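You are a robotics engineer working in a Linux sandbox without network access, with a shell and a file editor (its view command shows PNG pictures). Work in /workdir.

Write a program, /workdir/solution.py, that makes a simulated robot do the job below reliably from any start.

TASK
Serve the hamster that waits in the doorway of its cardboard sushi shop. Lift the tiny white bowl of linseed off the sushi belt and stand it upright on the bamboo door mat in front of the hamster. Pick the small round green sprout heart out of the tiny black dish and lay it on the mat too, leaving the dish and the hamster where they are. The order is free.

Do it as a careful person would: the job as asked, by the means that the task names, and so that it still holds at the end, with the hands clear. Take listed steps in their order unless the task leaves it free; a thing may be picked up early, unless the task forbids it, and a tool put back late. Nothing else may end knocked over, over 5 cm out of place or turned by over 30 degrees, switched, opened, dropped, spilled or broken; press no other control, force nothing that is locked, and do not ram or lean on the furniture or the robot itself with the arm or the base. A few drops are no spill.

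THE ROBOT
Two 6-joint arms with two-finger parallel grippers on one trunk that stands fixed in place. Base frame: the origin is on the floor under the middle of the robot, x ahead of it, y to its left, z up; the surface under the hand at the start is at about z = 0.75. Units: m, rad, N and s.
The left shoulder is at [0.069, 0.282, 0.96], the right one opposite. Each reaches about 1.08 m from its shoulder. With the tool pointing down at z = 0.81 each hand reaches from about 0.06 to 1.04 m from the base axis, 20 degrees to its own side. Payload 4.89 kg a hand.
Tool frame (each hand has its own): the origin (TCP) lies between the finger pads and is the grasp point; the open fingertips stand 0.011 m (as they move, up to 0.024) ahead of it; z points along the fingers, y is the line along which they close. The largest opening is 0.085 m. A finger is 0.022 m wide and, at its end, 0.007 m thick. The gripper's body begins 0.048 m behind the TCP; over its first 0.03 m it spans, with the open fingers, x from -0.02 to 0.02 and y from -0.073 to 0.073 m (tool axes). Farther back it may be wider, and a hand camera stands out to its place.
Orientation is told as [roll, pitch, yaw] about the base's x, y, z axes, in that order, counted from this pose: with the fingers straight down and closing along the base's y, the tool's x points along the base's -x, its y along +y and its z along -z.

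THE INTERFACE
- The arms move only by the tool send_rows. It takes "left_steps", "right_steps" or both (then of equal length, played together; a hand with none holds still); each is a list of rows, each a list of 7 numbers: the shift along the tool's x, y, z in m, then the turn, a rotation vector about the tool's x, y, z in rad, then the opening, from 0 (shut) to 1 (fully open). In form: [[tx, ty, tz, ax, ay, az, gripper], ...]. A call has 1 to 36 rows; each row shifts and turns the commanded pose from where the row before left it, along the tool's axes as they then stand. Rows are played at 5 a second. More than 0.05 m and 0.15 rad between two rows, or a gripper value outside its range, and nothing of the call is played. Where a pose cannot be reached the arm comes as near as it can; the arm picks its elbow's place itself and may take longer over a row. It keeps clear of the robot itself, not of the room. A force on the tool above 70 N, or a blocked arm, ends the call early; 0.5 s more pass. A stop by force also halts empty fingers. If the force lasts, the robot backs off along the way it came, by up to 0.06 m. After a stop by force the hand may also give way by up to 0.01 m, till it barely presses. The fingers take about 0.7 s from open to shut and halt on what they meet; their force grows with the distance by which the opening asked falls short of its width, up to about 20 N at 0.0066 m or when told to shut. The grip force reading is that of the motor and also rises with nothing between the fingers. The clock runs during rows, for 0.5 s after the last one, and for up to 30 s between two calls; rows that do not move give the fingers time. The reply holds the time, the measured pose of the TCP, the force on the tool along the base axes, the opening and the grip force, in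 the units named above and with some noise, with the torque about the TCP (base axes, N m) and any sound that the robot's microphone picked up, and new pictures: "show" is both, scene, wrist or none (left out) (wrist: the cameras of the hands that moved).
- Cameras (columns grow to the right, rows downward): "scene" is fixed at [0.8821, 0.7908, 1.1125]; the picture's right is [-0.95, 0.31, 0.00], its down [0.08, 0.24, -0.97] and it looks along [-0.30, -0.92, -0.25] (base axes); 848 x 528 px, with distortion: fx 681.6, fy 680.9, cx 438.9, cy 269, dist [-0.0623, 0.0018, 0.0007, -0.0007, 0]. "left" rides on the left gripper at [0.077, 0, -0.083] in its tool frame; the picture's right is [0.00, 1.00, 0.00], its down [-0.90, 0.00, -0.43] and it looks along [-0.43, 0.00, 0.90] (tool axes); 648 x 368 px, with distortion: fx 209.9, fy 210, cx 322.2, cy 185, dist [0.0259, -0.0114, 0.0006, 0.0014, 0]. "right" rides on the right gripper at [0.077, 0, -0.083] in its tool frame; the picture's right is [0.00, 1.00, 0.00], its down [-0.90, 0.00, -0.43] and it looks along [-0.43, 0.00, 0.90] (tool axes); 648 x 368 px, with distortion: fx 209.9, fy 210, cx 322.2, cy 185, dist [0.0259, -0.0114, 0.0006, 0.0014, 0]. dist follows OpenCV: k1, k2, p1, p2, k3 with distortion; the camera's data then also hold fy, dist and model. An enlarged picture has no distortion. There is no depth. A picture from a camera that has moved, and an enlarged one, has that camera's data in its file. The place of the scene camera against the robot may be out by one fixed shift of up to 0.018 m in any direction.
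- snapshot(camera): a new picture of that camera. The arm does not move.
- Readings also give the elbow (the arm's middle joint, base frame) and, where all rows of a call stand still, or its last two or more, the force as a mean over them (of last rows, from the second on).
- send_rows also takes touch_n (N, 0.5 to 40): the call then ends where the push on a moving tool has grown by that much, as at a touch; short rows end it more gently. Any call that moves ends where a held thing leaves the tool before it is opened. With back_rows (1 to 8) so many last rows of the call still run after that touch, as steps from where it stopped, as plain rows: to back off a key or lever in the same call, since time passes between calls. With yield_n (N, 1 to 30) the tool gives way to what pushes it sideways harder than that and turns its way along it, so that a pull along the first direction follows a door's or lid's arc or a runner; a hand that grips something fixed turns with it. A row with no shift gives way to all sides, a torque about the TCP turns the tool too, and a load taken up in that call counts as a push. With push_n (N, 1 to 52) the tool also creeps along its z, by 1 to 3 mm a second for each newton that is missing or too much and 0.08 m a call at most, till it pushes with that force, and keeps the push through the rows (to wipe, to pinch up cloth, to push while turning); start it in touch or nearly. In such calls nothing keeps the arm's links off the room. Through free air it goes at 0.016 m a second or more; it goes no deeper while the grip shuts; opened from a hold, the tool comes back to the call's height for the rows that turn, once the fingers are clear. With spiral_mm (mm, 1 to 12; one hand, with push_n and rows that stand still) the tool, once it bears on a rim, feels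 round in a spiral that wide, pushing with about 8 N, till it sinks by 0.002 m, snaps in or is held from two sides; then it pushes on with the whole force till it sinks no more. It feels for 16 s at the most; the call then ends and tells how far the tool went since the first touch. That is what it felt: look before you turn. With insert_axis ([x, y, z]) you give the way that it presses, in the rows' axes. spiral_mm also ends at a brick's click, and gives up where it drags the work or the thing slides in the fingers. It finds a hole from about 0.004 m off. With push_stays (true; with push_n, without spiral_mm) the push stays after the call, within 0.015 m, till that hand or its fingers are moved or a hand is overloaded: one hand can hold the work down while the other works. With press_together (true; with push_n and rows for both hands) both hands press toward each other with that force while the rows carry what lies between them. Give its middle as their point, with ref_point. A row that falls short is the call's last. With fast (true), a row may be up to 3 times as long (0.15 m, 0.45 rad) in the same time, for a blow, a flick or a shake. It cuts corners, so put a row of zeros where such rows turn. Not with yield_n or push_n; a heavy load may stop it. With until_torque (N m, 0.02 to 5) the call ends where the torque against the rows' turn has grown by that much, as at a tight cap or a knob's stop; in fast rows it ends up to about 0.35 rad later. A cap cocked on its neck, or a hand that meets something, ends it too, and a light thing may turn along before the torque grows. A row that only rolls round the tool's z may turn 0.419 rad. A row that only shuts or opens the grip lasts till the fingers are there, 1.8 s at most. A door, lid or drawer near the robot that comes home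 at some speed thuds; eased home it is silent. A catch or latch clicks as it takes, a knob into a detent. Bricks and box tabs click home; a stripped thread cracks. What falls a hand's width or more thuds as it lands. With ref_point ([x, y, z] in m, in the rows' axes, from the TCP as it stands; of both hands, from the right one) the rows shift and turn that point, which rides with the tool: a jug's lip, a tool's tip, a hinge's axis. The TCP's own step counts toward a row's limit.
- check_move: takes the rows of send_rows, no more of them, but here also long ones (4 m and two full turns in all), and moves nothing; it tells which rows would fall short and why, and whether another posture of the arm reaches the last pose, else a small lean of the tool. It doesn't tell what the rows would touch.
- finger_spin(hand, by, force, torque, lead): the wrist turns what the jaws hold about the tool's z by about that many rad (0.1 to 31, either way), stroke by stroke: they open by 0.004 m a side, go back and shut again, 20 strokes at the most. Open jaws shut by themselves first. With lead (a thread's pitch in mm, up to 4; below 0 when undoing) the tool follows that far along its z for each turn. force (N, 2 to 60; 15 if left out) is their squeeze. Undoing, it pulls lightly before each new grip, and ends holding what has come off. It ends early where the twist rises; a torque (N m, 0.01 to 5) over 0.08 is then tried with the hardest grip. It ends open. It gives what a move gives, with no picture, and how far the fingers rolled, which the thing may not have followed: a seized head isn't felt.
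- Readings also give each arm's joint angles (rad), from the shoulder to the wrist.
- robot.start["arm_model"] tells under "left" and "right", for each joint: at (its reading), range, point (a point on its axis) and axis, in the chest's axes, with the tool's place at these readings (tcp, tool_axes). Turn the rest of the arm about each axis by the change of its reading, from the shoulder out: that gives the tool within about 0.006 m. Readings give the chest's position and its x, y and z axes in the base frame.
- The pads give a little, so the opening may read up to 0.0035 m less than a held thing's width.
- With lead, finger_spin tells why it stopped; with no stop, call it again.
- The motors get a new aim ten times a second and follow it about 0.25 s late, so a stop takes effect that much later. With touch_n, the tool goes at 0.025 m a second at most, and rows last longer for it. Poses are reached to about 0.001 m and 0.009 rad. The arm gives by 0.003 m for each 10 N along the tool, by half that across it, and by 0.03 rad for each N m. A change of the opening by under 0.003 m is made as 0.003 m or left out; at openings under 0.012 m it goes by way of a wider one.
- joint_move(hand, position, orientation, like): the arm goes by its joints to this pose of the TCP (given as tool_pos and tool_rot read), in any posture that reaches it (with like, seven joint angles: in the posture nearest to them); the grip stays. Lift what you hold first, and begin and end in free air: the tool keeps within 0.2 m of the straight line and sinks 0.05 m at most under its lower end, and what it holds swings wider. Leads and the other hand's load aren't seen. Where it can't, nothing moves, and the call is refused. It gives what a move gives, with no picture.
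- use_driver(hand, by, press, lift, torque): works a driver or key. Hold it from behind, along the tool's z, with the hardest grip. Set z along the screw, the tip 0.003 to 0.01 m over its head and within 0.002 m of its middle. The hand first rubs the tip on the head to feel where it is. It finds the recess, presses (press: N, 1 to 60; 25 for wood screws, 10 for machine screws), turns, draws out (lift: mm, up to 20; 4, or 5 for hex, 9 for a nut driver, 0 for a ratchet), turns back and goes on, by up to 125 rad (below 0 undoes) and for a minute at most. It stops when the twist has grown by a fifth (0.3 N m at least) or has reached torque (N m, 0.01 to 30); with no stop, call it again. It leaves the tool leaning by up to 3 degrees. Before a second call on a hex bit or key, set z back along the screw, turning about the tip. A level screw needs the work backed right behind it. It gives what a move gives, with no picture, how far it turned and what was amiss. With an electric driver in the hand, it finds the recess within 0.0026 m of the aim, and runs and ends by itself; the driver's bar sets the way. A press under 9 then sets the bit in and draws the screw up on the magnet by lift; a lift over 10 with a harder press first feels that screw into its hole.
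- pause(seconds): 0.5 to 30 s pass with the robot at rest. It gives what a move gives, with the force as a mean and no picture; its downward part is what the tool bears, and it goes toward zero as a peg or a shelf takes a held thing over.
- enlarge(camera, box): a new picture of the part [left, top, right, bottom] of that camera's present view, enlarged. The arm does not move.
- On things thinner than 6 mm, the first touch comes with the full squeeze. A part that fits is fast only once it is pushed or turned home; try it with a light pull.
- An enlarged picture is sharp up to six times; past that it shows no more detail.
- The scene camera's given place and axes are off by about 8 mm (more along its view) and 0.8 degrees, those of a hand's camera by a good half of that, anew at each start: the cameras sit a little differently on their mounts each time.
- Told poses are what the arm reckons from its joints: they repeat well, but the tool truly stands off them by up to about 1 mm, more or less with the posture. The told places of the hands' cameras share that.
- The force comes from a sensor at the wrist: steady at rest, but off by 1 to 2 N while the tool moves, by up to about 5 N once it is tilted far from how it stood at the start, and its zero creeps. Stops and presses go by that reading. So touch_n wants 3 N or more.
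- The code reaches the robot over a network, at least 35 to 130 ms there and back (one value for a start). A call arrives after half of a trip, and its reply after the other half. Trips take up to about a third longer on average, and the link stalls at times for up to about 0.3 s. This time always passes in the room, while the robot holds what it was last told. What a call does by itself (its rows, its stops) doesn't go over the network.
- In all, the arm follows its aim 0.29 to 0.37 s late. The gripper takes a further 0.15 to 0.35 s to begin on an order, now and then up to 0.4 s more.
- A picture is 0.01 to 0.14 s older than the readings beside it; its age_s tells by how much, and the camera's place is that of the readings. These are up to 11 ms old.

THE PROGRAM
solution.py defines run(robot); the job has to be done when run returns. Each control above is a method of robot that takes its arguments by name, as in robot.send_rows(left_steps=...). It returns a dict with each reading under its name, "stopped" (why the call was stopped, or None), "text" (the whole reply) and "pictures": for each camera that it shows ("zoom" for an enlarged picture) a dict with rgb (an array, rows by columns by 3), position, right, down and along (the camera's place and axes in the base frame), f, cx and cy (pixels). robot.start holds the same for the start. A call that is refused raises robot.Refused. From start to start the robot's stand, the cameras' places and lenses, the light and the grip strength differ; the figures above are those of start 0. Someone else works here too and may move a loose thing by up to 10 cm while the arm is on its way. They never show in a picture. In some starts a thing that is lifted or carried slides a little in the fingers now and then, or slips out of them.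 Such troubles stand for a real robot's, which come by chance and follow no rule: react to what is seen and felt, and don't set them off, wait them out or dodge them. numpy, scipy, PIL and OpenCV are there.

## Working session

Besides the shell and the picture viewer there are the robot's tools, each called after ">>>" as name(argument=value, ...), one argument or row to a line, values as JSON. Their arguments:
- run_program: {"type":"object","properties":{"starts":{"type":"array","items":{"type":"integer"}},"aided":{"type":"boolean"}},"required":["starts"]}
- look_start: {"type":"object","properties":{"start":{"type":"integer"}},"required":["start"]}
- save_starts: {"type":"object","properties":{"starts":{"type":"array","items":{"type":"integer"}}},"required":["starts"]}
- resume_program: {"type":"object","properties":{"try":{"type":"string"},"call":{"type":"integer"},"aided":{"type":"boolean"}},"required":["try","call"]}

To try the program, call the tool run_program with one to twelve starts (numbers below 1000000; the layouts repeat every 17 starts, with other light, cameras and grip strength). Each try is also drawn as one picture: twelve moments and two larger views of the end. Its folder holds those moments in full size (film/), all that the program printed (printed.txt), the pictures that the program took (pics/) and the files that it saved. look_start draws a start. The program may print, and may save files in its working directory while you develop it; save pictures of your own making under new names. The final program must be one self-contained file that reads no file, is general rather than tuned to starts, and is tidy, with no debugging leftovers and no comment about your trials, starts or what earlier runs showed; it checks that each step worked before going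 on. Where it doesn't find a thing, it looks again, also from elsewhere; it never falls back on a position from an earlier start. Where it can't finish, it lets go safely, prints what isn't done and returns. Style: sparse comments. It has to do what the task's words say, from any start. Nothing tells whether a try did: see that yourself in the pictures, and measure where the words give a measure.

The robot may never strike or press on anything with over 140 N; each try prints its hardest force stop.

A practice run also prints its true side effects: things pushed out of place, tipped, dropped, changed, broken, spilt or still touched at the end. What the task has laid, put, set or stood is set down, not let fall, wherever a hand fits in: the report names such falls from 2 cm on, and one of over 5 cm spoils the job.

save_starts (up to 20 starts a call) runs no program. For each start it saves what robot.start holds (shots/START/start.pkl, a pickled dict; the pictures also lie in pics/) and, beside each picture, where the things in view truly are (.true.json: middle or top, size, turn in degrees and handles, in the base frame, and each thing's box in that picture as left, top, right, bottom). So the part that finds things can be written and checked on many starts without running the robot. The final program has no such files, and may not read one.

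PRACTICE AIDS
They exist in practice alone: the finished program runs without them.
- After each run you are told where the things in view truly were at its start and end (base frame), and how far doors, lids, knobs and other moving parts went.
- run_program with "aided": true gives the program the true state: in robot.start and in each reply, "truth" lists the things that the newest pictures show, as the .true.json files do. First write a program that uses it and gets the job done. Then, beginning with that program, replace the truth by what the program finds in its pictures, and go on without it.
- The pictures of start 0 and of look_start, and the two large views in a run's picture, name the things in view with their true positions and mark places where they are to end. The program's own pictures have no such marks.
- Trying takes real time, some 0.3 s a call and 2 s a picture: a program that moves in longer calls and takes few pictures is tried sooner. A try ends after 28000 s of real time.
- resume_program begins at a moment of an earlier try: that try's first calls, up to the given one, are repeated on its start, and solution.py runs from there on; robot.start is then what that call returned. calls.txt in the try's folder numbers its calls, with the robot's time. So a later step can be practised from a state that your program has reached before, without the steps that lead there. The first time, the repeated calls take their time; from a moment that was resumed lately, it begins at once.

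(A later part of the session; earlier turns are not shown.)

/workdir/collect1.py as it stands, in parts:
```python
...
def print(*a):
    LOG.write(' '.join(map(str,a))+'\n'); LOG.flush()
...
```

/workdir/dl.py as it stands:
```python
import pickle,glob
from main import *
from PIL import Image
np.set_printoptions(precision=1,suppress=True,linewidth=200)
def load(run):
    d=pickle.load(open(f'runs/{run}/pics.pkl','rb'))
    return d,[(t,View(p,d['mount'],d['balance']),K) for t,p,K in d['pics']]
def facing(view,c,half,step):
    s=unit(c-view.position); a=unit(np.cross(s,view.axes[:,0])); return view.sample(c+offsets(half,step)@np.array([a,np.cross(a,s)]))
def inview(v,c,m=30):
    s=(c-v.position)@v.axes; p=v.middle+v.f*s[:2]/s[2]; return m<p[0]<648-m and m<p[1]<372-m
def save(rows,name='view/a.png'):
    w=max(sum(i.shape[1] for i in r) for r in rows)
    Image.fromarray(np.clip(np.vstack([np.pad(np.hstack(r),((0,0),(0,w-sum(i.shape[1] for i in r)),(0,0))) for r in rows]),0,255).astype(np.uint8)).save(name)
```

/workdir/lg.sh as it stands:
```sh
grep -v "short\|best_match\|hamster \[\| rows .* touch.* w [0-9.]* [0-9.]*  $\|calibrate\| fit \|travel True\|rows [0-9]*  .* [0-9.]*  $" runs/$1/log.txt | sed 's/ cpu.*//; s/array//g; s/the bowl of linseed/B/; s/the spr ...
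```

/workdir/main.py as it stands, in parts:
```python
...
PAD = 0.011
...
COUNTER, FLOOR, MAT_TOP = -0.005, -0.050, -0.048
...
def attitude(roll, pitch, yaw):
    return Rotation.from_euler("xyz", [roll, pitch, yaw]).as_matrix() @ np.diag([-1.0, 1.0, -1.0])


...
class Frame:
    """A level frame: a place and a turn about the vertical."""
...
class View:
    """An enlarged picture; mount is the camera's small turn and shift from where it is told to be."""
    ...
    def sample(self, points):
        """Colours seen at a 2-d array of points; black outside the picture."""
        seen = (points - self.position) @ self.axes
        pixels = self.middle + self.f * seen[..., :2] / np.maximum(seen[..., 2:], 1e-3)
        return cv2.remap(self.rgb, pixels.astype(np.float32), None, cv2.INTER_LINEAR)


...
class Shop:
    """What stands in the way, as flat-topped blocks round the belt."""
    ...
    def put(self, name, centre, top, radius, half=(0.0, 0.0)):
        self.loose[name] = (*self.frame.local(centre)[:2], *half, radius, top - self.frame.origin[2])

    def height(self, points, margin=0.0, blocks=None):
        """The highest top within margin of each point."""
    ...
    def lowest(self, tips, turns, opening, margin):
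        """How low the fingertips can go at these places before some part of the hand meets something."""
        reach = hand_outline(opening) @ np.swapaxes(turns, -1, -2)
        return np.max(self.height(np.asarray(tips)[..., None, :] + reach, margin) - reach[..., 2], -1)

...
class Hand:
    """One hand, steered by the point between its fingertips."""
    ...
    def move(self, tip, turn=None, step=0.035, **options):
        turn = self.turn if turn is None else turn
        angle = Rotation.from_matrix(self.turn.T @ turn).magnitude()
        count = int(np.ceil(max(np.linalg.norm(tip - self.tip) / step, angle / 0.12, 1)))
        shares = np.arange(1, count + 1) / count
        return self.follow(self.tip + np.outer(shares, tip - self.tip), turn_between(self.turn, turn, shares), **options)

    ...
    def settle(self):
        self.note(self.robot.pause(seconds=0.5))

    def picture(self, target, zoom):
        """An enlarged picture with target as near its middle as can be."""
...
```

```bash
cd /workdir && for s in 5 7; do echo == $s; sh lg.sh 011_start$s 170; done
```

```text
== 5
 0.0 SCEN 5 {'slip': ('Sprout', 0.45)}
 46.8 sight B True [789.6 337.9 812.4] err [ 0.6 -0.1 -0.6] served False
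 46.8 seat_pose (([972.5, 65. , 764.4]), [0.0, -0.33, -0.25])
 46.8 grasp_pose (([789.9, 337.8, 811.4]), [0.0, -0.33, -0.25])
 54.3 sight B True [790.2 338.2 812.4] err [ 1.2 0.2 -0.6] served False
 65.9 pick B True offset [ 0.7 0.2 -0.7]
 65.9 seat_pose (([973.3, 64.6, 763.9]), [0.0, -0.33, -0.25])
 84.0 place B True [972.3 65. 764.1] err [ 1.3 0. -0.9]
 92.3 sight B True [971.9 65.5 764.4] err [ 0.9 0.5 -0.6] served True
 98.8 sight S True [858.6 59.7 808.4] err [ 0.6 0.7 -0.6] served False
 98.8 grasp_pose (([858.6, 59.7, 806.7]), [0.0, -0.05, 0.0])
 107.0 sight S True [858.6 59.7 808.4] err [ 0.6 0.7 -0.6] served False
 118.4 pick S True offset [-0.3 0.5 -1.9]
 118.4 seat_pose (([968.7, 20.4, 761.5]), [0.0, -0.33, -0.25])
 121.5 STAGED SLIP at [908.6 42. 821.2]
 125.5 travel False (([968.7, 20.4, 783.5]), [0.0, -0.33, -0.25])
 128.5 place S False [908.6 42.5 761.4] err [-1.4 12.5 0.4]
 136.0 sight S True [911.7 29.8 761.4] err [ 1.7 -0.2 0.4] served False
 136.0 grasp_pose (([911.8, 29.8, 759.7]), [0.0, -0.05, -0.25])
 136.0 travel False (([911.8, 29.8, 791.7]), [0.0, -0.05, -0.25])
 136.0 pick S False offset [-0.3 0.5 -1.9]
 143.3 sight S True [911.3 29.8 761.4] err [ 1.3 -0.2 0.4] served False
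 143.3 grasp_pose (([911.4, 29.8, 759.7]), [0.0, -0.05, 0.0])
 143.3 travel False (([911.4, 29.8, 791.7]), [0.0, -0.05, 0.0])
 143.3 pick S False offset [-0.3 0.5 -1.9]
 150.3 sight S True [911.7 29.6 761.4] err [ 1.7 -0.4 0.4] served False
 150.3 grasp_pose (([911.8, 29.6, 759.7]), [0.0, -0.05, 0.0])
 150.3 travel False (([911.8, 29.6, 791.7]), [0.0, -0.05, 0.0])
 150.3 pick S False offset [-0.3 0.5 -1.9]
 158.3 sight S True [911.6 29.9 761.4] err [ 1.6 -0.1 0.4] served False
 158.3 grasp_pose (([911.7, 29.9, 759.7]), [0.0, -0.05, 0.0])
 158.3 travel False (([911.7, 29.9, 791.7]), [0.0, -0.05, 0.0])
 158.3 pick S False offset [-0.3 0.5 -1.9]
 165.4 sight S True [911.2 29.9 761.4] err [ 1.2 -0.1 0.4] served False
 165.4 grasp_pose (([911.3, 29.9, 759.7]), [0.0, -0.05, 0.0])
 165.4 travel False (([911.3, 29.9, 791.7]), [0.0, -0.05, 0.0])
 165.4 pick S False offset [-0.3 0.5 -1.9]
 165.4 END [(True, 1), (False, 6)] {'mini bowl': (([971., 65., 765.]), 0), 'sprout heart': (([910., 30., 761.]), 79), 'black mini dish': (([859., 59., 804.]), 0)
== 7
 0.0 SCEN 7 {'put': ('Bowl', 0.052, 0.05)}
 45.9 sight B True [739.1 338.4 813.2] err [0.1 0.4 0.2] served False
 45.9 seat_pose (([921.3, 66.1, 765.2]), [-0.0, -0.33, -0.24])
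 45.9 grasp_pose (([739.4, 338.3, 812.2]), [-0.0, -0.33, -0.24])
 53.4 sight B True [738.8 338.7 813.2] err [-0.2 0.7 0.2] served False
 65.4 pick B True offset [ 0.1 0.1 -1.2]
 65.4 STAGED PUT (([802.9, 252.4, 812. ]), [0.0, -0.33, 0.0])
 74.5 rows 7 touch [795. 252.2 834.9] F [-0.1, 0.7, 0.4] w 0.0244 17.8 stopped in row 7 (left hand): the force on the tool changed by as much as was asked; the commanded 
 93.5 sight B True [802.6 254.7 813.2] err [-0.4 0.7 0.2] served False
 93.5 seat_pose (([921.3, 66.1, 765.2]), [-0.0, -0.33, -0.24])
 93.5 grasp_pose (([803. , 254.7, 812.2]), [0.0, -0.33, 0.01])
 100.7 sight B False [802.6 254.7 813.2] err [-0.4 0.7 0.2] served False
 100.7 pick B False offset [ 0.1 0.1 -1.2]
 106.5 sight B True [802.5 254.7 813.2] err [-0.5 0.7 0.2] served False
 106.5 seat_pose (([921.3, 66.1, 765.2]), [-0.0, -0.33, -0.24])
 106.5 grasp_pose (([802.8, 254.7, 812.2]), [0.0, -0.33, 0.01])
 113.8 sight B False [802.5 254.7 813.2] err [-0.5 0.7 0.2] served False
 113.8 pick B False offset [ 0.1 0.1 -1.2]
 120.6 sight B True [802.7 254.6 813.2] err [-0.3 0.6 0.2] served False
 120.6 seat_pose (([921.3, 66.1, 765.2]), [-0.0, -0.33, -0.24])
 120.6 grasp_pose (([803.1, 254.6, 812.2]), [0.0, -0.33, 0.01])
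 128.8 sight B False [802.7 254.6 813.2] err [-0.3 0.6 0.2] served False
 128.8 pick B False offset [ 0.1 0.1 -1.2]
 135.5 sight B True [802.6 254.4 813.2] err [-0.4 0.4 0.2] served False
 135.5 seat_pose (([921.3, 66.1, 765.2]), [-0.0, -0.33, -0.24])
 135.5 grasp_pose (([802.9, 254.4, 812.2]), [0.0, -0.33, 0.01])
 142.8 sight B False [802.6 254.4 813.2] err [-0.4 0.4 0.2] served False
 142.8 pick B False offset [ 0.1 0.1 -1.2]
 148.6 sight B True [802.4 254.5 813.2] err [-0.6 0.5 0.2] served False
 148.6 seat_pose (([921.3, 66.1, 765.2]), [-0.0, -0.33, -0.24])
 148.6 grasp_pose (([802.7, 254.5, 812.2]), [0.0, -0.33, 0.01])
 156.8 sight B False [802.4 254.5 813.2] err [-0.6 0.5 0.2] served False
 156.8 pick B False offset [ 0.1 0.1 -1.2]
 162.7 sight S True [806.7 61.3 809.2] err [-1.3 2.3 0.2] served False
 162.7 grasp_pose (([806.8, 61.3, 807.5]), [-0.0, -0.05, 0.01])
 169.5 sight S True [807.8 59.8 809.2] err [-0.2 0.8 0.2] served False
 180.2 pick S True offset [ 0.5 0.1 -1.9]
 180.2 seat_pose (([918.8, 24.7, 762.6]), [-0.0, -0.33, -0.24])
 184.4 rows 12 [911.1 26.9 807.3] F [-0.2, 0.2, -0.6] w 0.0064 0.0 stopped in row 12 (left hand): the held thing left the tool; the commanded pose is now the measured one
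 184.4 travel False (([918.8, 24.7, 784.6]), [-0.0, -0.33, -0.24])
 185.6 TRUTH sprout heart [947. 2. 764.] moved [5. 2. 0.] tilt 78
 187.3 place S False [917.8 25.4 764.2] err [-29.2 23.4 0.2]
 194.9 sight S False [917.8 25.4 764.2] err [-29.2 23.4 0.2] served False
 201.0 sight S True [946.2 0.2 764.2] err [-0.8 -1.8 0.2] served False
 201.0 grasp_pose None
 201.0 pick S False offset [ 0.5 0.1 -1.9]
 201.0 travel False (([898.4, 79.7, 948.2]), [0.0, -0.25, 0.01])
 207.7 sight S True [947.3 2.4 764.2] err [0.3 0.4 0.2] served False
 207.7 grasp_pose None
 207.7 pick S False offset [ 0.5 0.1 -1.9]
 214.6 sight S True [949.1 1. 764.2] err [ 2.1 -1. 0.2] served False
 214.6 grasp_pose None
 214.6 pick S False offset [ 0.5 0.1 -1.9]
 220.6 sight S True [945.2 2.4 764.2] err [-1.8 0.4 0.2] served False
 220.6 grasp_pose None
 220.6 pick S False offset [ 0.5 0.1 -1.9]
 226.4 sight S True [946.5 1.8 764.2] err [-0.5 -0.2 0.2] served False
 226.4 grasp_pose None
 226.4 pick S False offset [ 0.5 0.1 -1.9]
 226.4 END [(False, 6), (False, 6)] {'mini bowl': (([803., 254., 813.]), 0), 'sprout heart': (([947., 2., 764.]), 78), 'black mini dish': (([808., 60., 804.]), 0)
```

```bash
cd /workdir && for s in 4 ; do echo == $s; sh lg.sh 011_start$s 190 | tail -22; done; grep -h "TRUTH\|left the tool" runs/0{09,10,11}*/log.txt | cut -c1-150; python - <<'E'
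import json,glob
f=glob.glob('shots/0/pics/*left.true.json')+glob.glob('shots/0/*.true.json')+glob.glob('shots/0/pics/*scene.true.json')
print(f)
d=json.load(open(f[-1]))
d=d if isinstance(d,list) else d.get('things',d)
for t in d:
    if any(k in str(t.get('name')) for k in ('sprout','dish','mat','hamster','bowl','goal','place')): print(t)
E
```

```text
== 4
 101.5 sight S True [810. 58.9 809.2] err [ 2. -0.1 0.2] served False
 111.7 pick S True offset [-0.7 0. -1.5]
 111.7 seat_pose (([919.9, 24.5, 762.5]), [0.0, -0.33, 0.0])
 113.9 STAGED SLIP at [816.5 56.8 828.8]
 117.6 travel False (([919.9, 24.5, 784.5]), [0.0, -0.33, 0.0])
 120.8 place S False [817. 56.8 762.2] err [ 10. -3.2 -45.8]
 126.7 sight S True [807.2 59.6 809.2] err [ 0.2 -0.4 1.2] served False
 126.7 grasp_pose (([807.2, 59.6, 807.5]), [0.0, -0.05, 0.0])
 133.0 sight S True [808.1 59.6 809.2] err [ 1.1 -0.4 1.2] served False
 144.0 rows 5 [806.8 60. 844.7] F [-0.3, 0.1, -0.5] w 0.0052 0.0 stopped in row 5 (left hand): the held thing left the tool; the commanded pose is now the measured one 
 147.0 pick S False offset [-0.4 -0.3 -1.1]
 152.4 sight S False [808.1 59.6 809.2] err [ 2.1 -1.4 1.2] served False
 157.6 sight S False [808.1 59.6 809.2] err [ 2.1 -1.4 1.2] served False
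 162.8 sight S True [806.3 60.1 809.2] err [ 0.3 -0.9 1.2] served False
 162.8 grasp_pose (([806.4, 60.1, 806.8]), [0.0, -0.05, 0.0])
 169.4 sight S True [807.5 60.3 809.2] err [ 1.5 -0.7 1.2] served False
 181.1 pick S True offset [-0.6 0.4 -1.9]
 181.1 seat_pose (([920.1, 24.1, 762.2]), [0.0, -0.33, 0.0])
 193.5 place S True [919.8 25.4 765.2] err [-1.2 0.4 1.2]
 200.6 sight B True [923.7 66.6 765.2] err [ 0.7 -0.4 0.2] served True
 200.6 sight S True [921.9 24.1 764.2] err [ 0.9 -0.9 0.2] served True
 200.6 END [(True, 1), (True, 3)] {'mini bowl': (([923., 67., 765.]), 0), 'sprout heart': (([921., 25., 764.]), 76), 'black mini dish': (([808., 61., 804.]), 0)
 114.8    TRUTH sprout heart [808.  12. 809.] moved [0. 3. 0.] tilt 1
 128.3    TRUTH sprout heart [921. -33. 764.] moved [ 3.  0. -1.] tilt 0
  80.6    TRUTH mini bowl [922.   6. 765.] moved [ 0. -1. -3.] tilt 0
 127.0    TRUTH sprout heart [921. -34. 764.] moved [ 2. -2. -1.] tilt 0
 163.7    TRUTH sprout heart [920.  10. 764.] moved [ 3. -2. -1.] tilt 0
 121.7    TRUTH sprout heart [973.  17. 764.] moved [ 4.  0. -1.] tilt 0
 119.6    TRUTH sprout heart [922. -34. 764.] moved [ 4. -1. -1.] tilt 0
 175.7    TRUTH sprout heart [921.  25. 764.] moved [ 3. -1. -1.] tilt 0
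 120.6    TRUTH sprout heart [974.  15. 764.] moved [ 5. -1. -1.] tilt 0
 122.8    TRUTH sprout heart [921. -34. 764.] moved [ 3. -2. -1.] tilt 0
 126.7    TRUTH sprout heart [922. -29. 764.] moved [ 4.  0. -1.] tilt 0
 160.1    TRUTH sprout heart [921.  19. 764.] moved [ 3. -1. -1.] tilt 0
  93.4    TRUTH mini bowl [919. 160. 763.] moved [ 14. -49.   0.] tilt 0
 144.0    rows 5  [806.8  60.  844.7] F [-0.3, 0.1, -0.5] w 0.0052 0.0 stopped in row 5 (left hand): the held thing left the tool; the commanded pose 
 184.4    rows 12  [911.1  26.9 807.3] F [-0.2, 0.2, -0.6] w 0.0064 0.0 stopped in row 12 (left hand): the held thing left the tool; the commanded pos
 185.6    TRUTH sprout heart [947.   2. 764.] moved [5. 2. 0.] tilt 78
['shots/0/pics/000_left.true.json', 'shots/0/pics/000_scene.true.json']
{'name': 'mini bowl', 'centre': [0.739, 0.288, 0.813], 'size': [0.026, 0.025, 0.014], 'yaw': -90.0, 'tilt': 0, 'foot_top_z': [0.806, 0.82], 'box': [396, 453, 427, 481]}
{'name': 'bamboo door mat', 'top': [0.92, -0.016, 0.758], 'size': [0.09, 0.024], 'yaw': -90.0}
{'name': 'sprout heart', 'centre': [0.808, 0.009, 0.809], 'size': [0.012, 0.012, 0.012], 'yaw': -90.0, 'tilt': 0, 'foot_top_z': [0.803, 0.815], 'box': [283, 359, 296, 370]}
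{'name': 'water dish', 'centre': [0.6, -0.37, 0.765], 'size': [0.072, 0.07, 0.029], 'yaw': -90.0, 'tilt': 0, 'foot_top_z': [0.75, 0.779]}
```

View /workdir/start0/pics/000_scene.png

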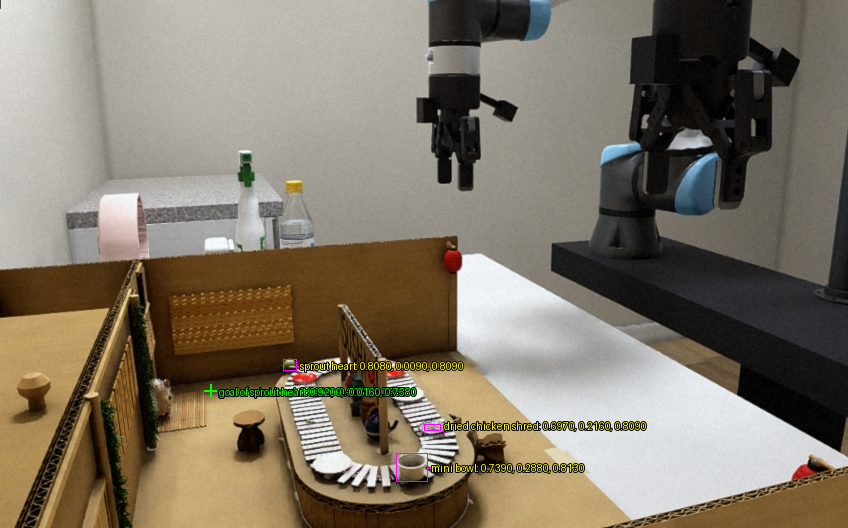

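```bash
cd /workdir && ls runs/011_start4 runs/011_start4/film; cat runs/011_start4/printed.txt | tail; python - <<'E'
import pickle,glob
import numpy as np
for r in sorted(glob.glob('runs/01[01]*')):
    d=pickle.load(open(r+'/pics.pkl','rb'))
    out=[];last=None
    for t,p,K in d['pics']:
        k=K.get('black mini dish_t')
        if k:
            cur=(tuple(np.round(np.array(k['centre'])*1e3).astype(int).tolist()),k.get('yaw'))
            if cur!=last: out.append((round(t),cur)); last=cur
    print(r,out)
E
grep -n "" runs/011_start4/log.txt | sed -n '/ 10[0-9]\.[0-9] /,$p' | grep rows | cut -c1-150
```

```text
runs/011_start4:
calls.txt
film
film.png
log.txt
pics
pics.pkl
printed.txt
solution.py

runs/011_start4/film:
00_0s.png
01_21s.png
02_34s.png
03_50s.png
04_61s.png
05_84s.png
06_97s.png
07_115s.png
08_130s.png
09_155s.png
10_173s.png
11_201s.png
Done: the bowl of linseed is on the mat.
Done: the sprout heart is on the mat.
runs/010_start17 [(25, ((808, 10, 804), -90.0))]
runs/010_start18 [(9, ((808, 60, 804), -90.0)), (124, ((808, 60, 804), -92.0)), (159, ((809, 62, 804), -92.0))]
runs/010_start19 [(9, ((858, 60, 804), -90.0)), (116, ((859, 60, 804), -90.0))]
runs/010_start2 [(12, ((858, 60, 804), -90.0))]
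runs/010_start20 [(11, ((808, 10, 804), -90.0))]
runs/010_start21 [(8, ((808, 60, 804), -90.0))]
runs/010_start22 [(8, ((858, 60, 804), -90.0))]
runs/010_start23 [(8, ((808, 10, 804), -90.0)), (118, ((809, 10, 804), -87.0))]
runs/011_start0 [(8, ((808, 10, 804), -90.0)), (121, ((808, 10, 804), -88.0))]
runs/011_start1 [(10, ((808, 60, 804), -90.0))]
runs/011_start2 [(12, ((858, 60, 804), -90.0))]
runs/011_start3 [(11, ((808, 10, 804), -90.0))]
runs/011_start4 [(7, ((808, 60, 804), -90.0)), (124, ((808, 59, 804), -113.0)), (150, ((807, 61, 804), -115.0)), (187, ((808, 61, 804), -116.0))]
runs/011_start5 [(8, ((858, 60, 804), -90.0)), (132, ((859, 59, 804), -89.0))]
runs/011_start6 [(8, ((808, 10, 804), -90.0))]
runs/011_start7 [(10, ((808, 60, 804), -90.0))]
50: 105.9    rows 5 touch [809.7  59.6 839.2] F [0.3, 0.2, 1.3] w 0.0237 0.0  
51: 107.4    rows 4 touch [808.1  58.8 832.1] F [0.4, -0.4, 0.3] w 0.0237 0.1  
52: 111.7    rows 5  [808.9  58.6 848.2] F [0.4, -0.5, -0.2] w 0.0112 11.7  
55: 113.9    rows 1  [814.8  56.8 853.2] F [0.1, 0.0, -0.1] w 0.0112 11.9  
57: 115.2    rows 1  [814.8  56.8 853.1] F [0.2, 0.1, -0.2] w 0.0155 0.1  
58: 116.5    rows 1  [814.8  56.8 853.1] F [0.2, 0.2, 0.2] w 0.0069 0.0  
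67: 138.1    rows 5 touch [806.7  59.8 839.2] F [0.5, -0.5, 0.7] w 0.0228 0.0  
68: 139.6    rows 4 touch [806.4  60.  831.5] F [0.2, 0.3, 0.6] w 0.0228 0.1  
69: 144.0    rows 5  [806.8  60.  844.7] F [-0.3, 0.1, -0.5] w 0.0052 0.0 stopped in row 5 (left hand): the held thing left the tool; the commanded po
81: 174.7    rows 6 touch [806.8  60.9 838.4] F [0.1, -0.3, 0.7] w 0.0232 0.0  
82: 176.2    rows 4 touch [805.8  60.  831.6] F [0.5, -0.1, 0.2] w 0.0232 0.0  
83: 181.1    rows 5  [805.9  59.8 847.2] F [0.3, -0.4, -0.4] w 0.0116 11.9  
86: 185.6    rows 13  [912.2  23.9 806.7] F [-0.3, 0.2, 0.1] w 0.0116 12.2  
89: 188.3    rows 4 touch [912.5  23.9 791.7] F [-0.1, 0.0, 0.5] w 0.0116 11.8  
90: 190.4    rows 7 touch [912.   25.1 786.4] F [-0.4, 0.2, 4.4] w 0.0116 12.1  
```

```bash
cd /workdir && python - <<'E'
from dl import *
d,V=load('011_start7')
K=V[-1][2]
for k in K:
    if k.endswith('_t'): print(K[k])
print(d['belt'],d['mat'])
for i,(t,v,K) in enumerate(V): 
    if t>183: print(i,t,v.position*1e3,round(v.f))
ims=[v.picture['rgb'] for t,v,K in V if t>183]
save([ims[0:2],ims[2:4]])
E
grep -n "short\|travel\|grasp" runs/011_start5/log.txt | sed -n '/13[0-9]\.[0-9] /p' | cut -c1-100 | uniq -c -f1 | head -20; ls runs/005_start2; grep -n sprout runs/005_start2/printed.txt | cut -c1-200 | tail -12
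```

```text
{'name': 'mini bowl', 'centre': [0.803, 0.254, 0.813], 'size': [0.026, 0.025, 0.014], 'yaw': -74.0, 'tilt': 0, 'foot_top_z': [0.806, 0.82]}
{'name': 'sprout heart', 'centre': [0.947, 0.002, 0.764], 'size': [0.012, 0.012, 0.012], 'yaw': -156.0, 'tilt': 78, 'foot_top_z': [0.755, 0.773]}
{'name': 'black mini dish', 'centre': [0.808, 0.06, 0.804], 'size': [0.026, 0.026, 0.006], 'yaw': -90.0, 'tilt': 0, 'foot_top_z': [0.801, 0.807]}
{'name': 'hamster figure', 'centre': [0.984, 0.049, 0.779], 'size': [0.048, 0.077, 0.042], 'yaw': -90.0, 'tilt': 0, 'foot_top_z': [0.758, 0.8]}
{'name': 'bamboo door mat', 'centre': [0.936, 0.034, 0.757], 'size': [0.104, 0.056, 0.002], 'yaw': -90.0, 'tilt': 0, 'foot_top_z': [0.756, 0.758]}
(array([0.8, 0.2, 0.8]), np.float64(0.010000000000000009)) (array([0.9, 0. , 0.8]), np.float64(0.009999999999999953))
42 191.7 [776.1  24.7 992.2] 425
43 194.9 [774.6 105.2 992.8] 423
44 197.9 [ 816.   131.9 1003.2] 423
45 201.0 [ 816.2   53.4 1003.3] 425
46 205.0 [ 755.2   79.4 1005.7] 423
47 207.7 [ 756.3   -1.7 1005.7] 425
48 211.0 [ 795.9    1.6 1031.1] 425
49 214.6 [ 794.9   80.1 1030.2] 423
50 217.8 [ 796.1   80.5 1030.6] 423
51 220.6 [ 797.    -0.1 1029.8] 425
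52 223.8 [ 794.4    0.8 1032.8] 425
53 226.4 [ 792.3   82.  1030.6] 423
      1 73: 136.0    short
      1 74: 136.0 grasp_pose (array([911.8,  29.8, 759.7]), [0.0, -0.05, -0.25]) cpu0.3
      4 75: 136.0    short
      1 79: 136.0 travel False (array([911.8,  29.8, 791.7]), [0.0, -0.05, -0.25]) cpu0.0
      4 81: 136.0    short
calls.txt
film
film.png
pics
printed.txt
solution.py
3:      TRUTH sprout heart [0.858 0.059 0.809] [0.012, 0.012, 0.012] tilt 0 t 0.0
15:      TRUTH sprout heart [0.859 0.06  0.828]  tilt 2 t 16.2
17:      TRUTH sprout heart [0.97  0.026 0.828]  tilt 16 t 18.6
19:      TRUTH sprout heart [0.97  0.026 0.765]  tilt 15 t 22.1
30:      TRUTH sprout heart [0.973 0.026 0.764]  tilt 0 t 23.4
50:      TRUTH sprout heart [0.981 0.018 0.764]  tilt 0 t 50.9
52:      TRUTH sprout heart [0.995 0.005 0.764]  tilt 0 t 52.7
```

View /workdir/view/a.png

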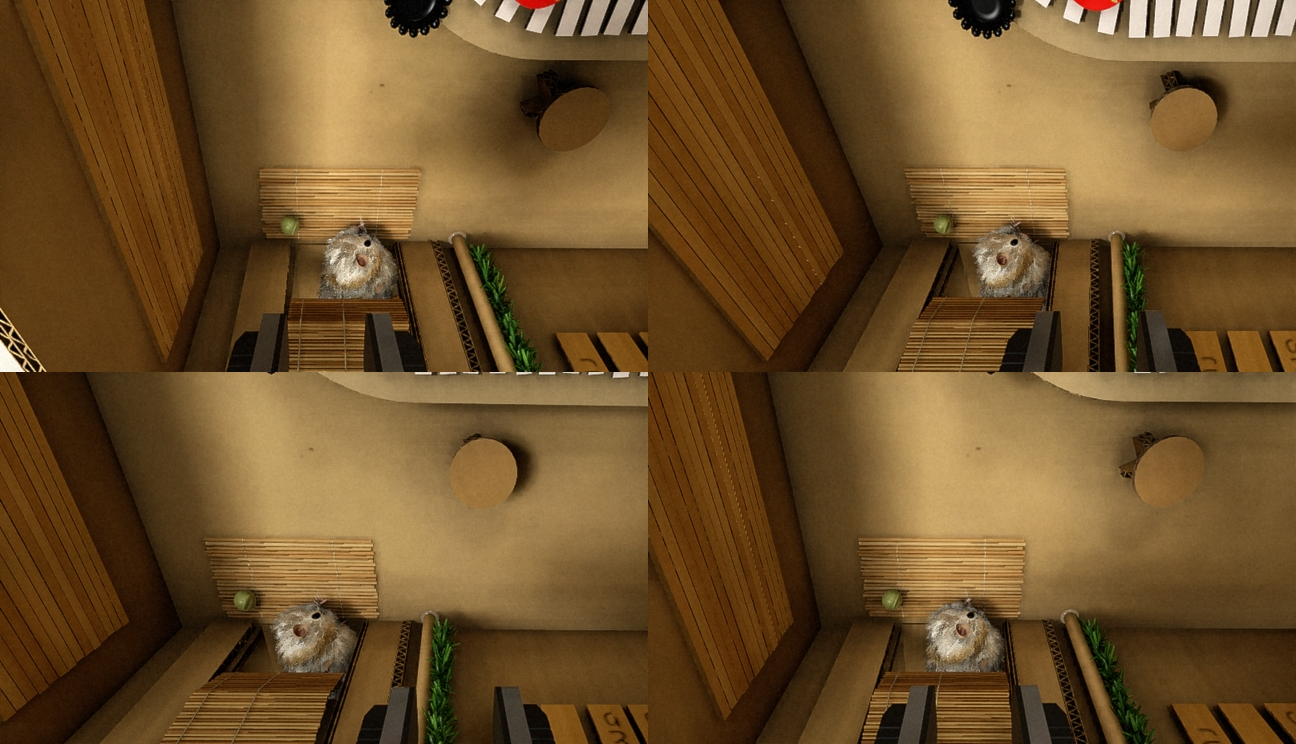

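```bash
cd /workdir && sed -n 28,70p runs/005_start2/printed.txt | cut -c1-190; tail -14 runs/005_start2/calls.txt | cut -c1-200; sed -n '/ 13[0-9]\.[0-9] /p' runs/011_start5/log.txt | cut -c1-130
```

```text
left_elbow: [0.4581
open err [ 0.1  0.1 -0.1] None F [-0.6, 0.8, -0.2] w 0.0191 0.0 t 23.4 []
      TRUTH sprout heart [0.973 0.026 0.764]  tilt 0 t 23.4
back err [-0.1 -0.1 -0.2] None F [-0.7, -0.2, -0.5] w 0.0191 0.1 t 24.7 []
up err [ 0.2 -0.6 -0.9] None F [-1.4, 1.1, -1.0] w 0.0191 0.1 t 26.6 []
over err [ 0.3  0.1 -0.2] None F [-0.5, 0.0, -1.2] w 0.038 0.0 t 29.6 []
near err [ 0.  -0.2  0.5] None F [-0.7, 0.3, 0.3] w 0.038 0.0 t 30.9 []
near err [-0.1 -0.2  0.4] None F [-0.5, 0.5, -0.3] w 0.038 0.1 t 31.9 []
down err [ 0.  -0.4  0.2] None F [-0.6, 1.3, 0.2] w 0.038 0.0 t 34.1 []
grip err [-0.1 -0.5  0.5] None F [-0.5, 1.5, 0.1] w 0.0253 27.1 t 35.6 []
lift err [-0.3 -0.5  0.8] None F [-0.7, 0.3, -0.2] w 0.0253 26.9 t 37.3 []
      TRUTH mini bowl [0.788 0.337 0.833]  tilt 1 t 37.3
carry1 err [-0.9 -0.4  0.5] None F [-1.3, -0.6, -0.8] w 0.0253 27.4 t 40.4 []
      TRUTH mini bowl [0.959 0.333 0.836]  tilt 1 t 40.4
carry2 err [-0.2 -0.2  0.8] None F [-0.9, -0.2, 0.4] w 0.0253 27.5 t 44.9 []
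      TRUTH mini bowl [0.959 0.059 0.819]  tilt 1 t 44.9
carry3 err [-0.2 -0.4  0.3] None F [-1.5, -0.1, -0.7] w 0.0253 27.2 t 46.5 []
      TRUTH mini bowl [0.972 0.059 0.779]  tilt 1 t 46.5
lower err [ 0.  -0.4  1.9] None F [0.3, 0.5, 1.8] w 0.0253 27.4 t 48.4 []
      TRUTH mini bowl [0.972 0.059 0.765]  tilt 1 t 48.4
open err [-0.2 -0.4 -0.2] None F [-0.3, 0.6, -0.5] w 0.034 0.0 t 49.5 []
back err [ 0.1 -0.4 -0.1] None F [-0.1, 0.2, -0.8] w 0.034 0.1 t 50.9 []
      TRUTH sprout heart [0.981 0.018 0.764]  tilt 0 t 50.9
up err [-0.2 -0.7  0.1] None F [-0.7, 0.1, -1.1] w 0.034 0.1 t 52.7 []
      TRUTH sprout heart [0.995 0.005 0.764]  tilt 0 t 52.7
20 31.9 s send_rows
21 34.1 s send_rows
22 35.6 s send_rows
23 37.3 s send_rows
24 37.3 s enlarge
25 40.4 s send_rows
26 44.9 s send_rows
27 46.5 s send_rows
28 48.4 s send_rows
29 49.5 s send_rows
30 50.9 s send_rows
31 51.0 s enlarge
32 52.7 s send_rows
33 52.8 s enlarge
 136.0 fit    sprout heart 3 q0.66 [911.7  29.8 760. ] err [ 1.7 -0.2 -1. ] cpu0.1
 136.0 fit    sprout heart 3 q0.46 [1019.9  129.9  764.3] err [109.9  99.9   3.3] cpu0.1
 136.0 sight the sprout heart True [911.7  29.8 761.4] err [ 1.7 -0.2  0.4] served False dish True cpu0.4
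 136.0    short
 136.0 grasp_pose (array([911.8,  29.8, 759.7]), [0.0, -0.05, -0.25]) cpu0.3
 136.0    short
 136.0    short
 136.0    short
 136.0    short
 136.0 travel False (array([911.8,  29.8, 791.7]), [0.0, -0.05, -0.25]) cpu0.0
 136.0 pick the sprout heart False offset [-0.3  0.5 -1.9] cpu0.3
 136.0    short
 136.0    short
 136.0    short
 136.0    short
 158.3 fit    sprout heart 3 q0.44 [1021.2  131.1  763. ] err [111.2 101.1   2. ] cpu0.1
```

```bash
cd /workdir && grep -h find_hamster runs/011_start{0,1,2,3,7}/log.txt | cut -c1-60 | head -12; cat > t7.py <<'E'
import sys,time
from main import *
np.set_printoptions(precision=2,suppress=True,linewidth=220)
shop=Shop(Frame([0,0,0.]))
shop.put('hamster',np.array([.213+.026,-.153,0]),FLOOR+.046,.024,(.02,0))
shop.put('dish',np.array([.058,-.142,0]),.001,.014)
shop.put('bowl',np.array([.172,-.136,0]),MAT_TOP+.014,.0127)
def turns(rolls,pitches,yaws): return [(r,p,y) for r in rolls for p in pitches for y in yaws]
def feas(c,T,opening,ground):
    Rs=np.array([attitude(*t) for t in T])
    tips=c+0.0017*Rs[:,:,2]
    low=tips[:,2]-PAD*np.abs(Rs[:,2,0])-(opening/2+.007)*np.abs(Rs[:,2,1])
    short=np.maximum(ground+.001-low,0)
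    lean=-Rs[:,2,0]
    # slide along pad by at most 7 mm, rest by raising
    s=np.minimum(short/np.maximum(lean,.01),.007)*(lean>.2)
    tips=tips-Rs[:,:,0]*s[:,None]; rest=short-s*lean
    tips[:,2]+=rest
    ok=rest<.002
    best=np.zeros(len(T))
    for m in (.001,.003,.005):
        best[ok&(shop.lowest(tips,Rs,opening,m)<tips[:,2]+.001)]=m
    return best
A=turns([0],(-.33,-.42,-.5,-.58),np.linspace(-1.75,1.75,15))
B=turns([-.3,-.15,0,.15,.3],(-.25,-.33,-.42,-.5,-.58,-.68),np.linspace(-1.75,1.75,29))
for T,op in ((A,.023),(B,.023),(B,.019)):
    print(len(T),op)
    for x in np.arange(.208,.10,-.008):
        row=''
        for y in np.arange(.0,-.245,-.008):
            g=MAT_TOP if abs(x-.185)<.028 and abs(y+.168)<.052 else FLOOR
            if shop.height(np.array([x,y,0]),.005)>FLOOR+.001: row+=' #'; continue
            row+=' '+str(int(feas(np.array([x,y,g+.006]),T,op,g).max()*1e3)).replace('0','.')
        print(f'{x:.3f}',row)
E
time python t7.py
```

```text
  38.8 find_hamster [964.   -5.6 786. ] cpu0.0
  90.3 find_hamster [963.   -4.6 786. ] cpu0.0
 136.8 find_hamster [963.   -4.6 786. ] cpu0.0
  40.4 find_hamster [962.   44.5 785.9] cpu0.0
 124.6 find_hamster [966.   44.5 785.9] cpu0.0
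 170.4 find_hamster [966.   44.5 785.9] cpu0.0
  43.0 find_hamster [1014.3   43.7  787.5] cpu0.0
  93.8 find_hamster [1014.3   45.7  787.5] cpu0.0
 137.6 find_hamster [1017.2   42.7  787.5] cpu0.0
  37.1 find_hamster [962.1  -6.4 786.7] cpu0.0
 141.3 find_hamster [962.1  -5.4 786.7] cpu0.0
 186.8 find_hamster [962.1  -5.4 786.7] cpu0.0
60 0.023
0.208  # # # # # # # # # # # # # # # # # # # # # # # # # # # # # # #
0.200  . . . . . . . . . # # # . . . . . # # # # # . . . . . . . . .
0.192  5 5 5 3 1 1 1 . . . . . . . . . . . # # # . . . . . . . . . .
0.184  5 5 5 5 5 5 5 5 5 5 5 3 1 . . . # # # . . . . . . . . . . . .
0.176  5 5 5 5 5 5 5 5 5 5 5 5 3 . . # # # # # . . 3 3 . . . . . . .
0.168  5 5 5 5 5 5 5 5 5 5 5 5 5 . . # # # # # . . 5 3 . . 1 . . . .
0.160  5 5 5 5 5 5 5 5 5 5 5 5 5 3 1 . # # # . . 1 5 5 5 1 1 1 . . .
0.152  5 5 5 5 3 . . . 1 1 5 5 5 5 5 3 . 1 . 3 3 3 5 5 5 5 5 1 1 . .
0.144  5 5 5 1 . . . . . . . 3 5 5 5 5 5 5 5 5 5 5 5 5 5 5 5 5 5 1 .
0.136  3 1 1 1 . . . . . . . 1 3 5 5 5 5 5 5 5 5 5 5 5 5 5 5 5 5 1 .
0.128  . . . . . # # # # . . . . . 3 5 5 5 5 5 5 5 5 5 5 5 5 5 5 1 .
0.120  . . . . # # # # # # . . . . . . 5 5 5 5 5 5 5 5 5 5 5 5 5 1 .
0.112  . . . . # # # # # # . . . . . 1 1 1 5 5 5 5 5 5 5 5 5 5 5 1 .
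0.104  . . . . # # # # # # . . . . . . . 1 3 5 5 5 5 5 5 5 5 5 5 1 .
870 0.023
0.208  # # # # # # # # # # # # # # # # # # # # # # # # # # # # # # #
0.200  . . . . . . . . . # # # . . . . . # # # # # . . . . . . . . .
0.192  5 5 5 3 3 3 3 . . . . . . . . . . . # # # . . . . . . . . . .
0.184  5 5 5 5 5 5 5 5 5 5 5 3 3 . . . # # # . . . 1 . 1 . . . . . .
0.176  5 5 5 5 5 5 5 5 5 5 5 5 5 . . # # # # # . . 5 5 1 . . . . . .
0.168  5 5 5 5 5 5 5 5 5 5 5 5 5 1 . # # # # # . 3 5 5 5 3 1 3 . . .
0.160  5 5 5 5 5 5 5 5 5 5 5 5 5 5 1 1 # # # . 3 5 5 5 5 5 5 5 3 . .
0.152  5 5 5 5 5 5 5 5 5 5 5 5 5 5 5 5 1 1 3 5 5 5 5 5 5 5 5 5 5 1 .
0.144  5 5 5 5 3 1 . . . 3 5 5 5 5 5 5 5 5 5 5 5 5 5 5 5 5 5 5 5 1 .
0.136  5 5 5 3 . . . . . . 1 5 5 5 5 5 5 5 5 5 5 5 5 5 5 5 5 5 5 1 .
0.128  5 5 . . . # # # # . . . 3 5 5 5 5 5 5 5 5 5 5 5 5 5 5 5 5 1 .
0.120  5 3 . . # # # # # # . . 1 5 5 5 5 5 5 5 5 5 5 5 5 5 5 5 5 1 .
0.112  . . . . # # # # # # . . . 5 5 5 5 5 5 5 5 5 5 5 5 5 5 5 5 1 .
0.104  . . . . # # # # # # . . . . 3 3 5 5 5 5 5 5 5 5 5 5 5 5 5 1 .
870 0.019
0.208  # # # # # # # # # # # # # # # # # # # # # # # # # # # # # # #
0.200  . . . . . . . . . # # # . . . . . # # # # # . . . . . . . . .
0.192  5 5 5 5 3 3 3 . . . . . . . . . . . # # # . . . . . . . . . .
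0.184  5 5 5 5 5 5 5 5 5 5 5 3 3 1 . . # # # . . . 1 . 1 . . . . . .
0.176  5 5 5 5 5 5 5 5 5 5 5 5 5 1 . # # # # # . 1 5 5 1 . . . . . .
0.168  5 5 5 5 5 5 5 5 5 5 5 5 5 3 . # # # # # . 3 5 5 3 3 3 5 . . .
0.160  5 5 5 5 5 5 5 5 5 5 5 5 5 3 1 . # # # . 3 5 5 5 5 5 5 5 3 . .
0.152  5 5 5 5 5 5 5 5 5 5 5 5 5 5 5 3 1 . 1 3 5 5 5 5 5 5 5 5 5 1 .
0.144  5 5 5 5 3 1 . . . 1 5 5 5 5 5 5 5 5 5 5 5 5 5 5 5 5 5 5 5 1 .
0.136  5 5 5 3 . . . . . . 1 5 5 5 5 5 5 5 5 5 5 5 5 5 5 5 5 5 5 1 .
0.128  5 5 . . . # # # # . . . 5 5 5 5 5 5 5 5 5 5 5 5 5 5 5 5 5 1 .
0.120  5 5 . . # # # # # # . . 3 5 5 5 5 5 5 5 5 5 5 5 5 5 5 5 5 1 .
0.112  . . . . # # # # # # . . 1 5 5 5 5 5 5 5 5 5 5 5 5 5 5 5 5 1 .
0.104  . . . . # # # # # # . . . . 3 3 5 5 5 5 5 5 5 5 5 5 5 5 5 1 .
real	1m52.363s
user	1m44.059s
sys	0m8.450s
```

```bash
cd /workdir && ls runs/004_start0/pics | head -40; ls runs/003_start0/pics | head -30; ls runs/002_start0/pics | head -30; ls view
```

```text
000_left.json
000_left.png
000_right.json
000_right.png
000_scene.json
000_scene.png
002_zoom.json
002_zoom.png
005_zoom.json
005_zoom.png
008_zoom.json
008_zoom.png
000_left.json
000_left.png
000_right.json
000_right.png
000_scene.json
000_scene.png
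054_left.json
054_left.png
055_zoom.json
055_zoom.png
056_zoom.json
056_zoom.png
057_zoom.json
057_zoom.png
058_zoom.json
058_zoom.png
061_left.json
061_left.png
062_zoom.json
062_zoom.png
063_zoom.json
063_zoom.png
064_zoom.json
064_zoom.png
065_zoom.json
065_zoom.png
067_left.json
067_left.png
068_zoom.json
068_zoom.png
000_left.json
000_left.png
000_right.json
000_right.png
000_scene.json
000_scene.png
002_left.json
002_left.png
003_zoom.json
003_zoom.png
005_left.json
005_left.png
006_zoom.json
006_zoom.png
007_zoom.json
007_zoom.png
010_left.json
010_left.png
011_zoom.json
011_zoom.png
013_left.json
013_left.png
014_zoom.json
014_zoom.png
016_left.json
016_left.png
017_zoom.json
017_zoom.png
018_zoom.json
018_zoom.png
a.png
b.png
det6.png
over6.png
scenes0.png
scenes1.png
scenes2.png
```

```bash
cd /workdir
cat main.py > solution.py; cat >> solution.py <<'E'

import pickle
def run(robot):
    h = Hand(robot, 'left'); out = []
    sc = robot.start['pictures']['scene']
    c = np.array(sc['position']) + 0.36 * np.array(sc['along'])
    al = np.array(sc['along']); ri = np.array(sc['right']); dn = np.array(sc['down'])
    for name, R in (('front', np.array([al, ri, dn]).T), ('side', np.array([ri, -al, dn]).T)):
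        if np.linalg.det(R) < 0: R[:, 1] *= -1
        R = Rotation.from_matrix(R).as_matrix()
        for op in (0.023, 0.038):
            h.opening = op
            print(name, h.move(c + 0.075 * R[:, 2], R)); h.move(h.tip); h.settle()
            p = robot.enlarge(camera='scene', box=[150, 80, 720, 450])['pictures']['zoom']
            out.append((name, op, h.tip, h.turn, h.width, p))
    pickle.dump(out, open('hand.pkl', 'wb'))
E
```

```text
(no output)
```

>>> run_program(
  starts=[0],
  aided=true,
)

```text
start 0: the program ran to its end; ended at 19 s after 16 calls; force stops 0; side effects: none; picture: runs/012_start0/film.png
truly, at the start (base frame, m): mini bowl middle [0.739, 0.288, 0.813], turned -90.0 degrees; bamboo door mat top [0.92, -0.016, 0.758], turned -90.0 degrees; sprout heart middle [0.808, 0.009, 0.809], turned -90.0 degrees; direction lever middle [0.604, -0.24, 0.814], turned to -24.0 degrees (shut -24.0, open 24.0); speed dial middle [0.612, -0.187, 0.802], turned to 0.0 degrees (shut -120.0, open 120.0); belt switch middle [0.612, -0.132, 0.798], turned to -11.0 degrees (shut -11.0, open 11.0); lantern switch middle [0.612, -0.28, 0.798], turned to -11.0 degrees (shut -11.0, open 11.0); lap reset button middle [0.664, -0.266, 0.814], slid to -0.0 (shut 0.0, open 0.002); carrot cube middle [0.584, 0.397, 0.765], turned -93.0 degrees; dusting brush middle [0.78, -0.198, 0.831], turned -91.0 degrees; carrot cube middle [0.612, 0.39, 0.765], turned -109.0 degrees; mini sushi roll middle [0.582, 0.432, 0.765], turned -69.0 degrees; mini sushi roll middle [0.612, 0.419, 0.765], turned -114.0 degrees; water dish middle [0.6, -0.37, 0.765], turned -90.0 degrees; broccoli floret middle [0.637, 0.395, 0.766], turned -98.0 degrees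; dried chicken shred middle [0.697, 0.216, 0.809], turned -42.0 degrees
truly, at the end (base frame, m): mini bowl middle [0.739, 0.288, 0.813], turned -90.0 degrees; bamboo door mat top [0.92, -0.016, 0.758], turned -90.0 degrees; sprout heart middle [0.808, 0.009, 0.809], turned -90.0 degrees; direction lever middle [0.604, -0.24, 0.814], turned to -24.0 degrees (shut -24.0, open 24.0); speed dial middle [0.612, -0.187, 0.802], turned to 0.0 degrees (shut -120.0, open 120.0); belt switch middle [0.612, -0.132, 0.798], turned to -11.0 degrees (shut -11.0, open 11.0); lantern switch middle [0.612, -0.28, 0.798], turned to -11.0 degrees (shut -11.0, open 11.0); lap reset button middle [0.664, -0.266, 0.814], slid to -0.0 (shut 0.0, open 0.002); broccoli floret middle [0.642, 0.46, 0.766], turned -89.0 degrees; cucumber slice middle [0.64, 0.494, 0.762], turned -103.0 degrees; cucumber slice middle [0.638, 0.43, 0.762], turned -111.0 degrees; broccoli floret middle [0.637, 0.395, 0.766], turned -98.0 degrees; egg mini sushi middle [0.613, 0.451, 0.765], turned -96.0 degrees; carrot mini sushi middle [0.611, 0.483, 0.765], turned -101.0 degrees; mini sushi roll middle [0.612, 0.419, 0.765], turned -114.0 degrees; food tray middle [0.612, 0.442, 0.761], turned -90.0 degrees
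truly, parts that move: direction lever turns from -24 (shut) to 24 (open) degrees: -24 at the start, -24 to -24 on the way, -24 at the end; speed dial turns from -120 (shut) to 120 (open) degrees: 0 at the start, 0 to 0 on the way, 0 at the end; belt switch turns from -11 (shut) to 11 (open) degrees: -11 at the start, -11 to -11 on the way, -11 at the end; lantern switch turns from -11 (shut) to 11 (open) degrees: -11 at the start, -11 to -11 on the way, -11 at the end; lap reset button slides from 0 (shut) to 2 (open) mm: -0 at the start, -0 to -0 on the way, -0 at the end
front True
front True
side True
side True
```

```bash
cd /workdir && cat > t8.py <<'E'
from dl import *
out=pickle.load(open('runs/012_start0/hand.pkl','rb'))
ims=[]
for name,op,tip,R,w,p in out:
    if name=='side' and op>.03: continue
    v=View(p); st=.0004
    a=np.arange(-.085,.085,st) if name=='front' else np.arange(-.07,.11,st); b=np.arange(-.17,.02,st)
    ax=R[:,1] if name=='front' else R[:,0]
    P=tip+b[:,None,None]*R[:,2]+a[None,:,None]*ax
    im=np.ascontiguousarray(np.clip(255*(v.sample(P)/255)**.6,0,255))
    for k in np.arange(-.17,.12,.01):
        j=int(round((k-a[0])/st)); i=int(round((k-b[0])/st))
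        col=(255,0,0) if abs(k)<1e-6 else (0,200,255)
        if 0<=j<im.shape[1]: im[::4,j]=col
        if 0<=i<im.shape[0]: im[i,::4]=col
    ims.append(im); print(name,w)
save([ims])
E
python t8.py
```

```text
front 0.0228
front 0.0376
side 0.0228
```

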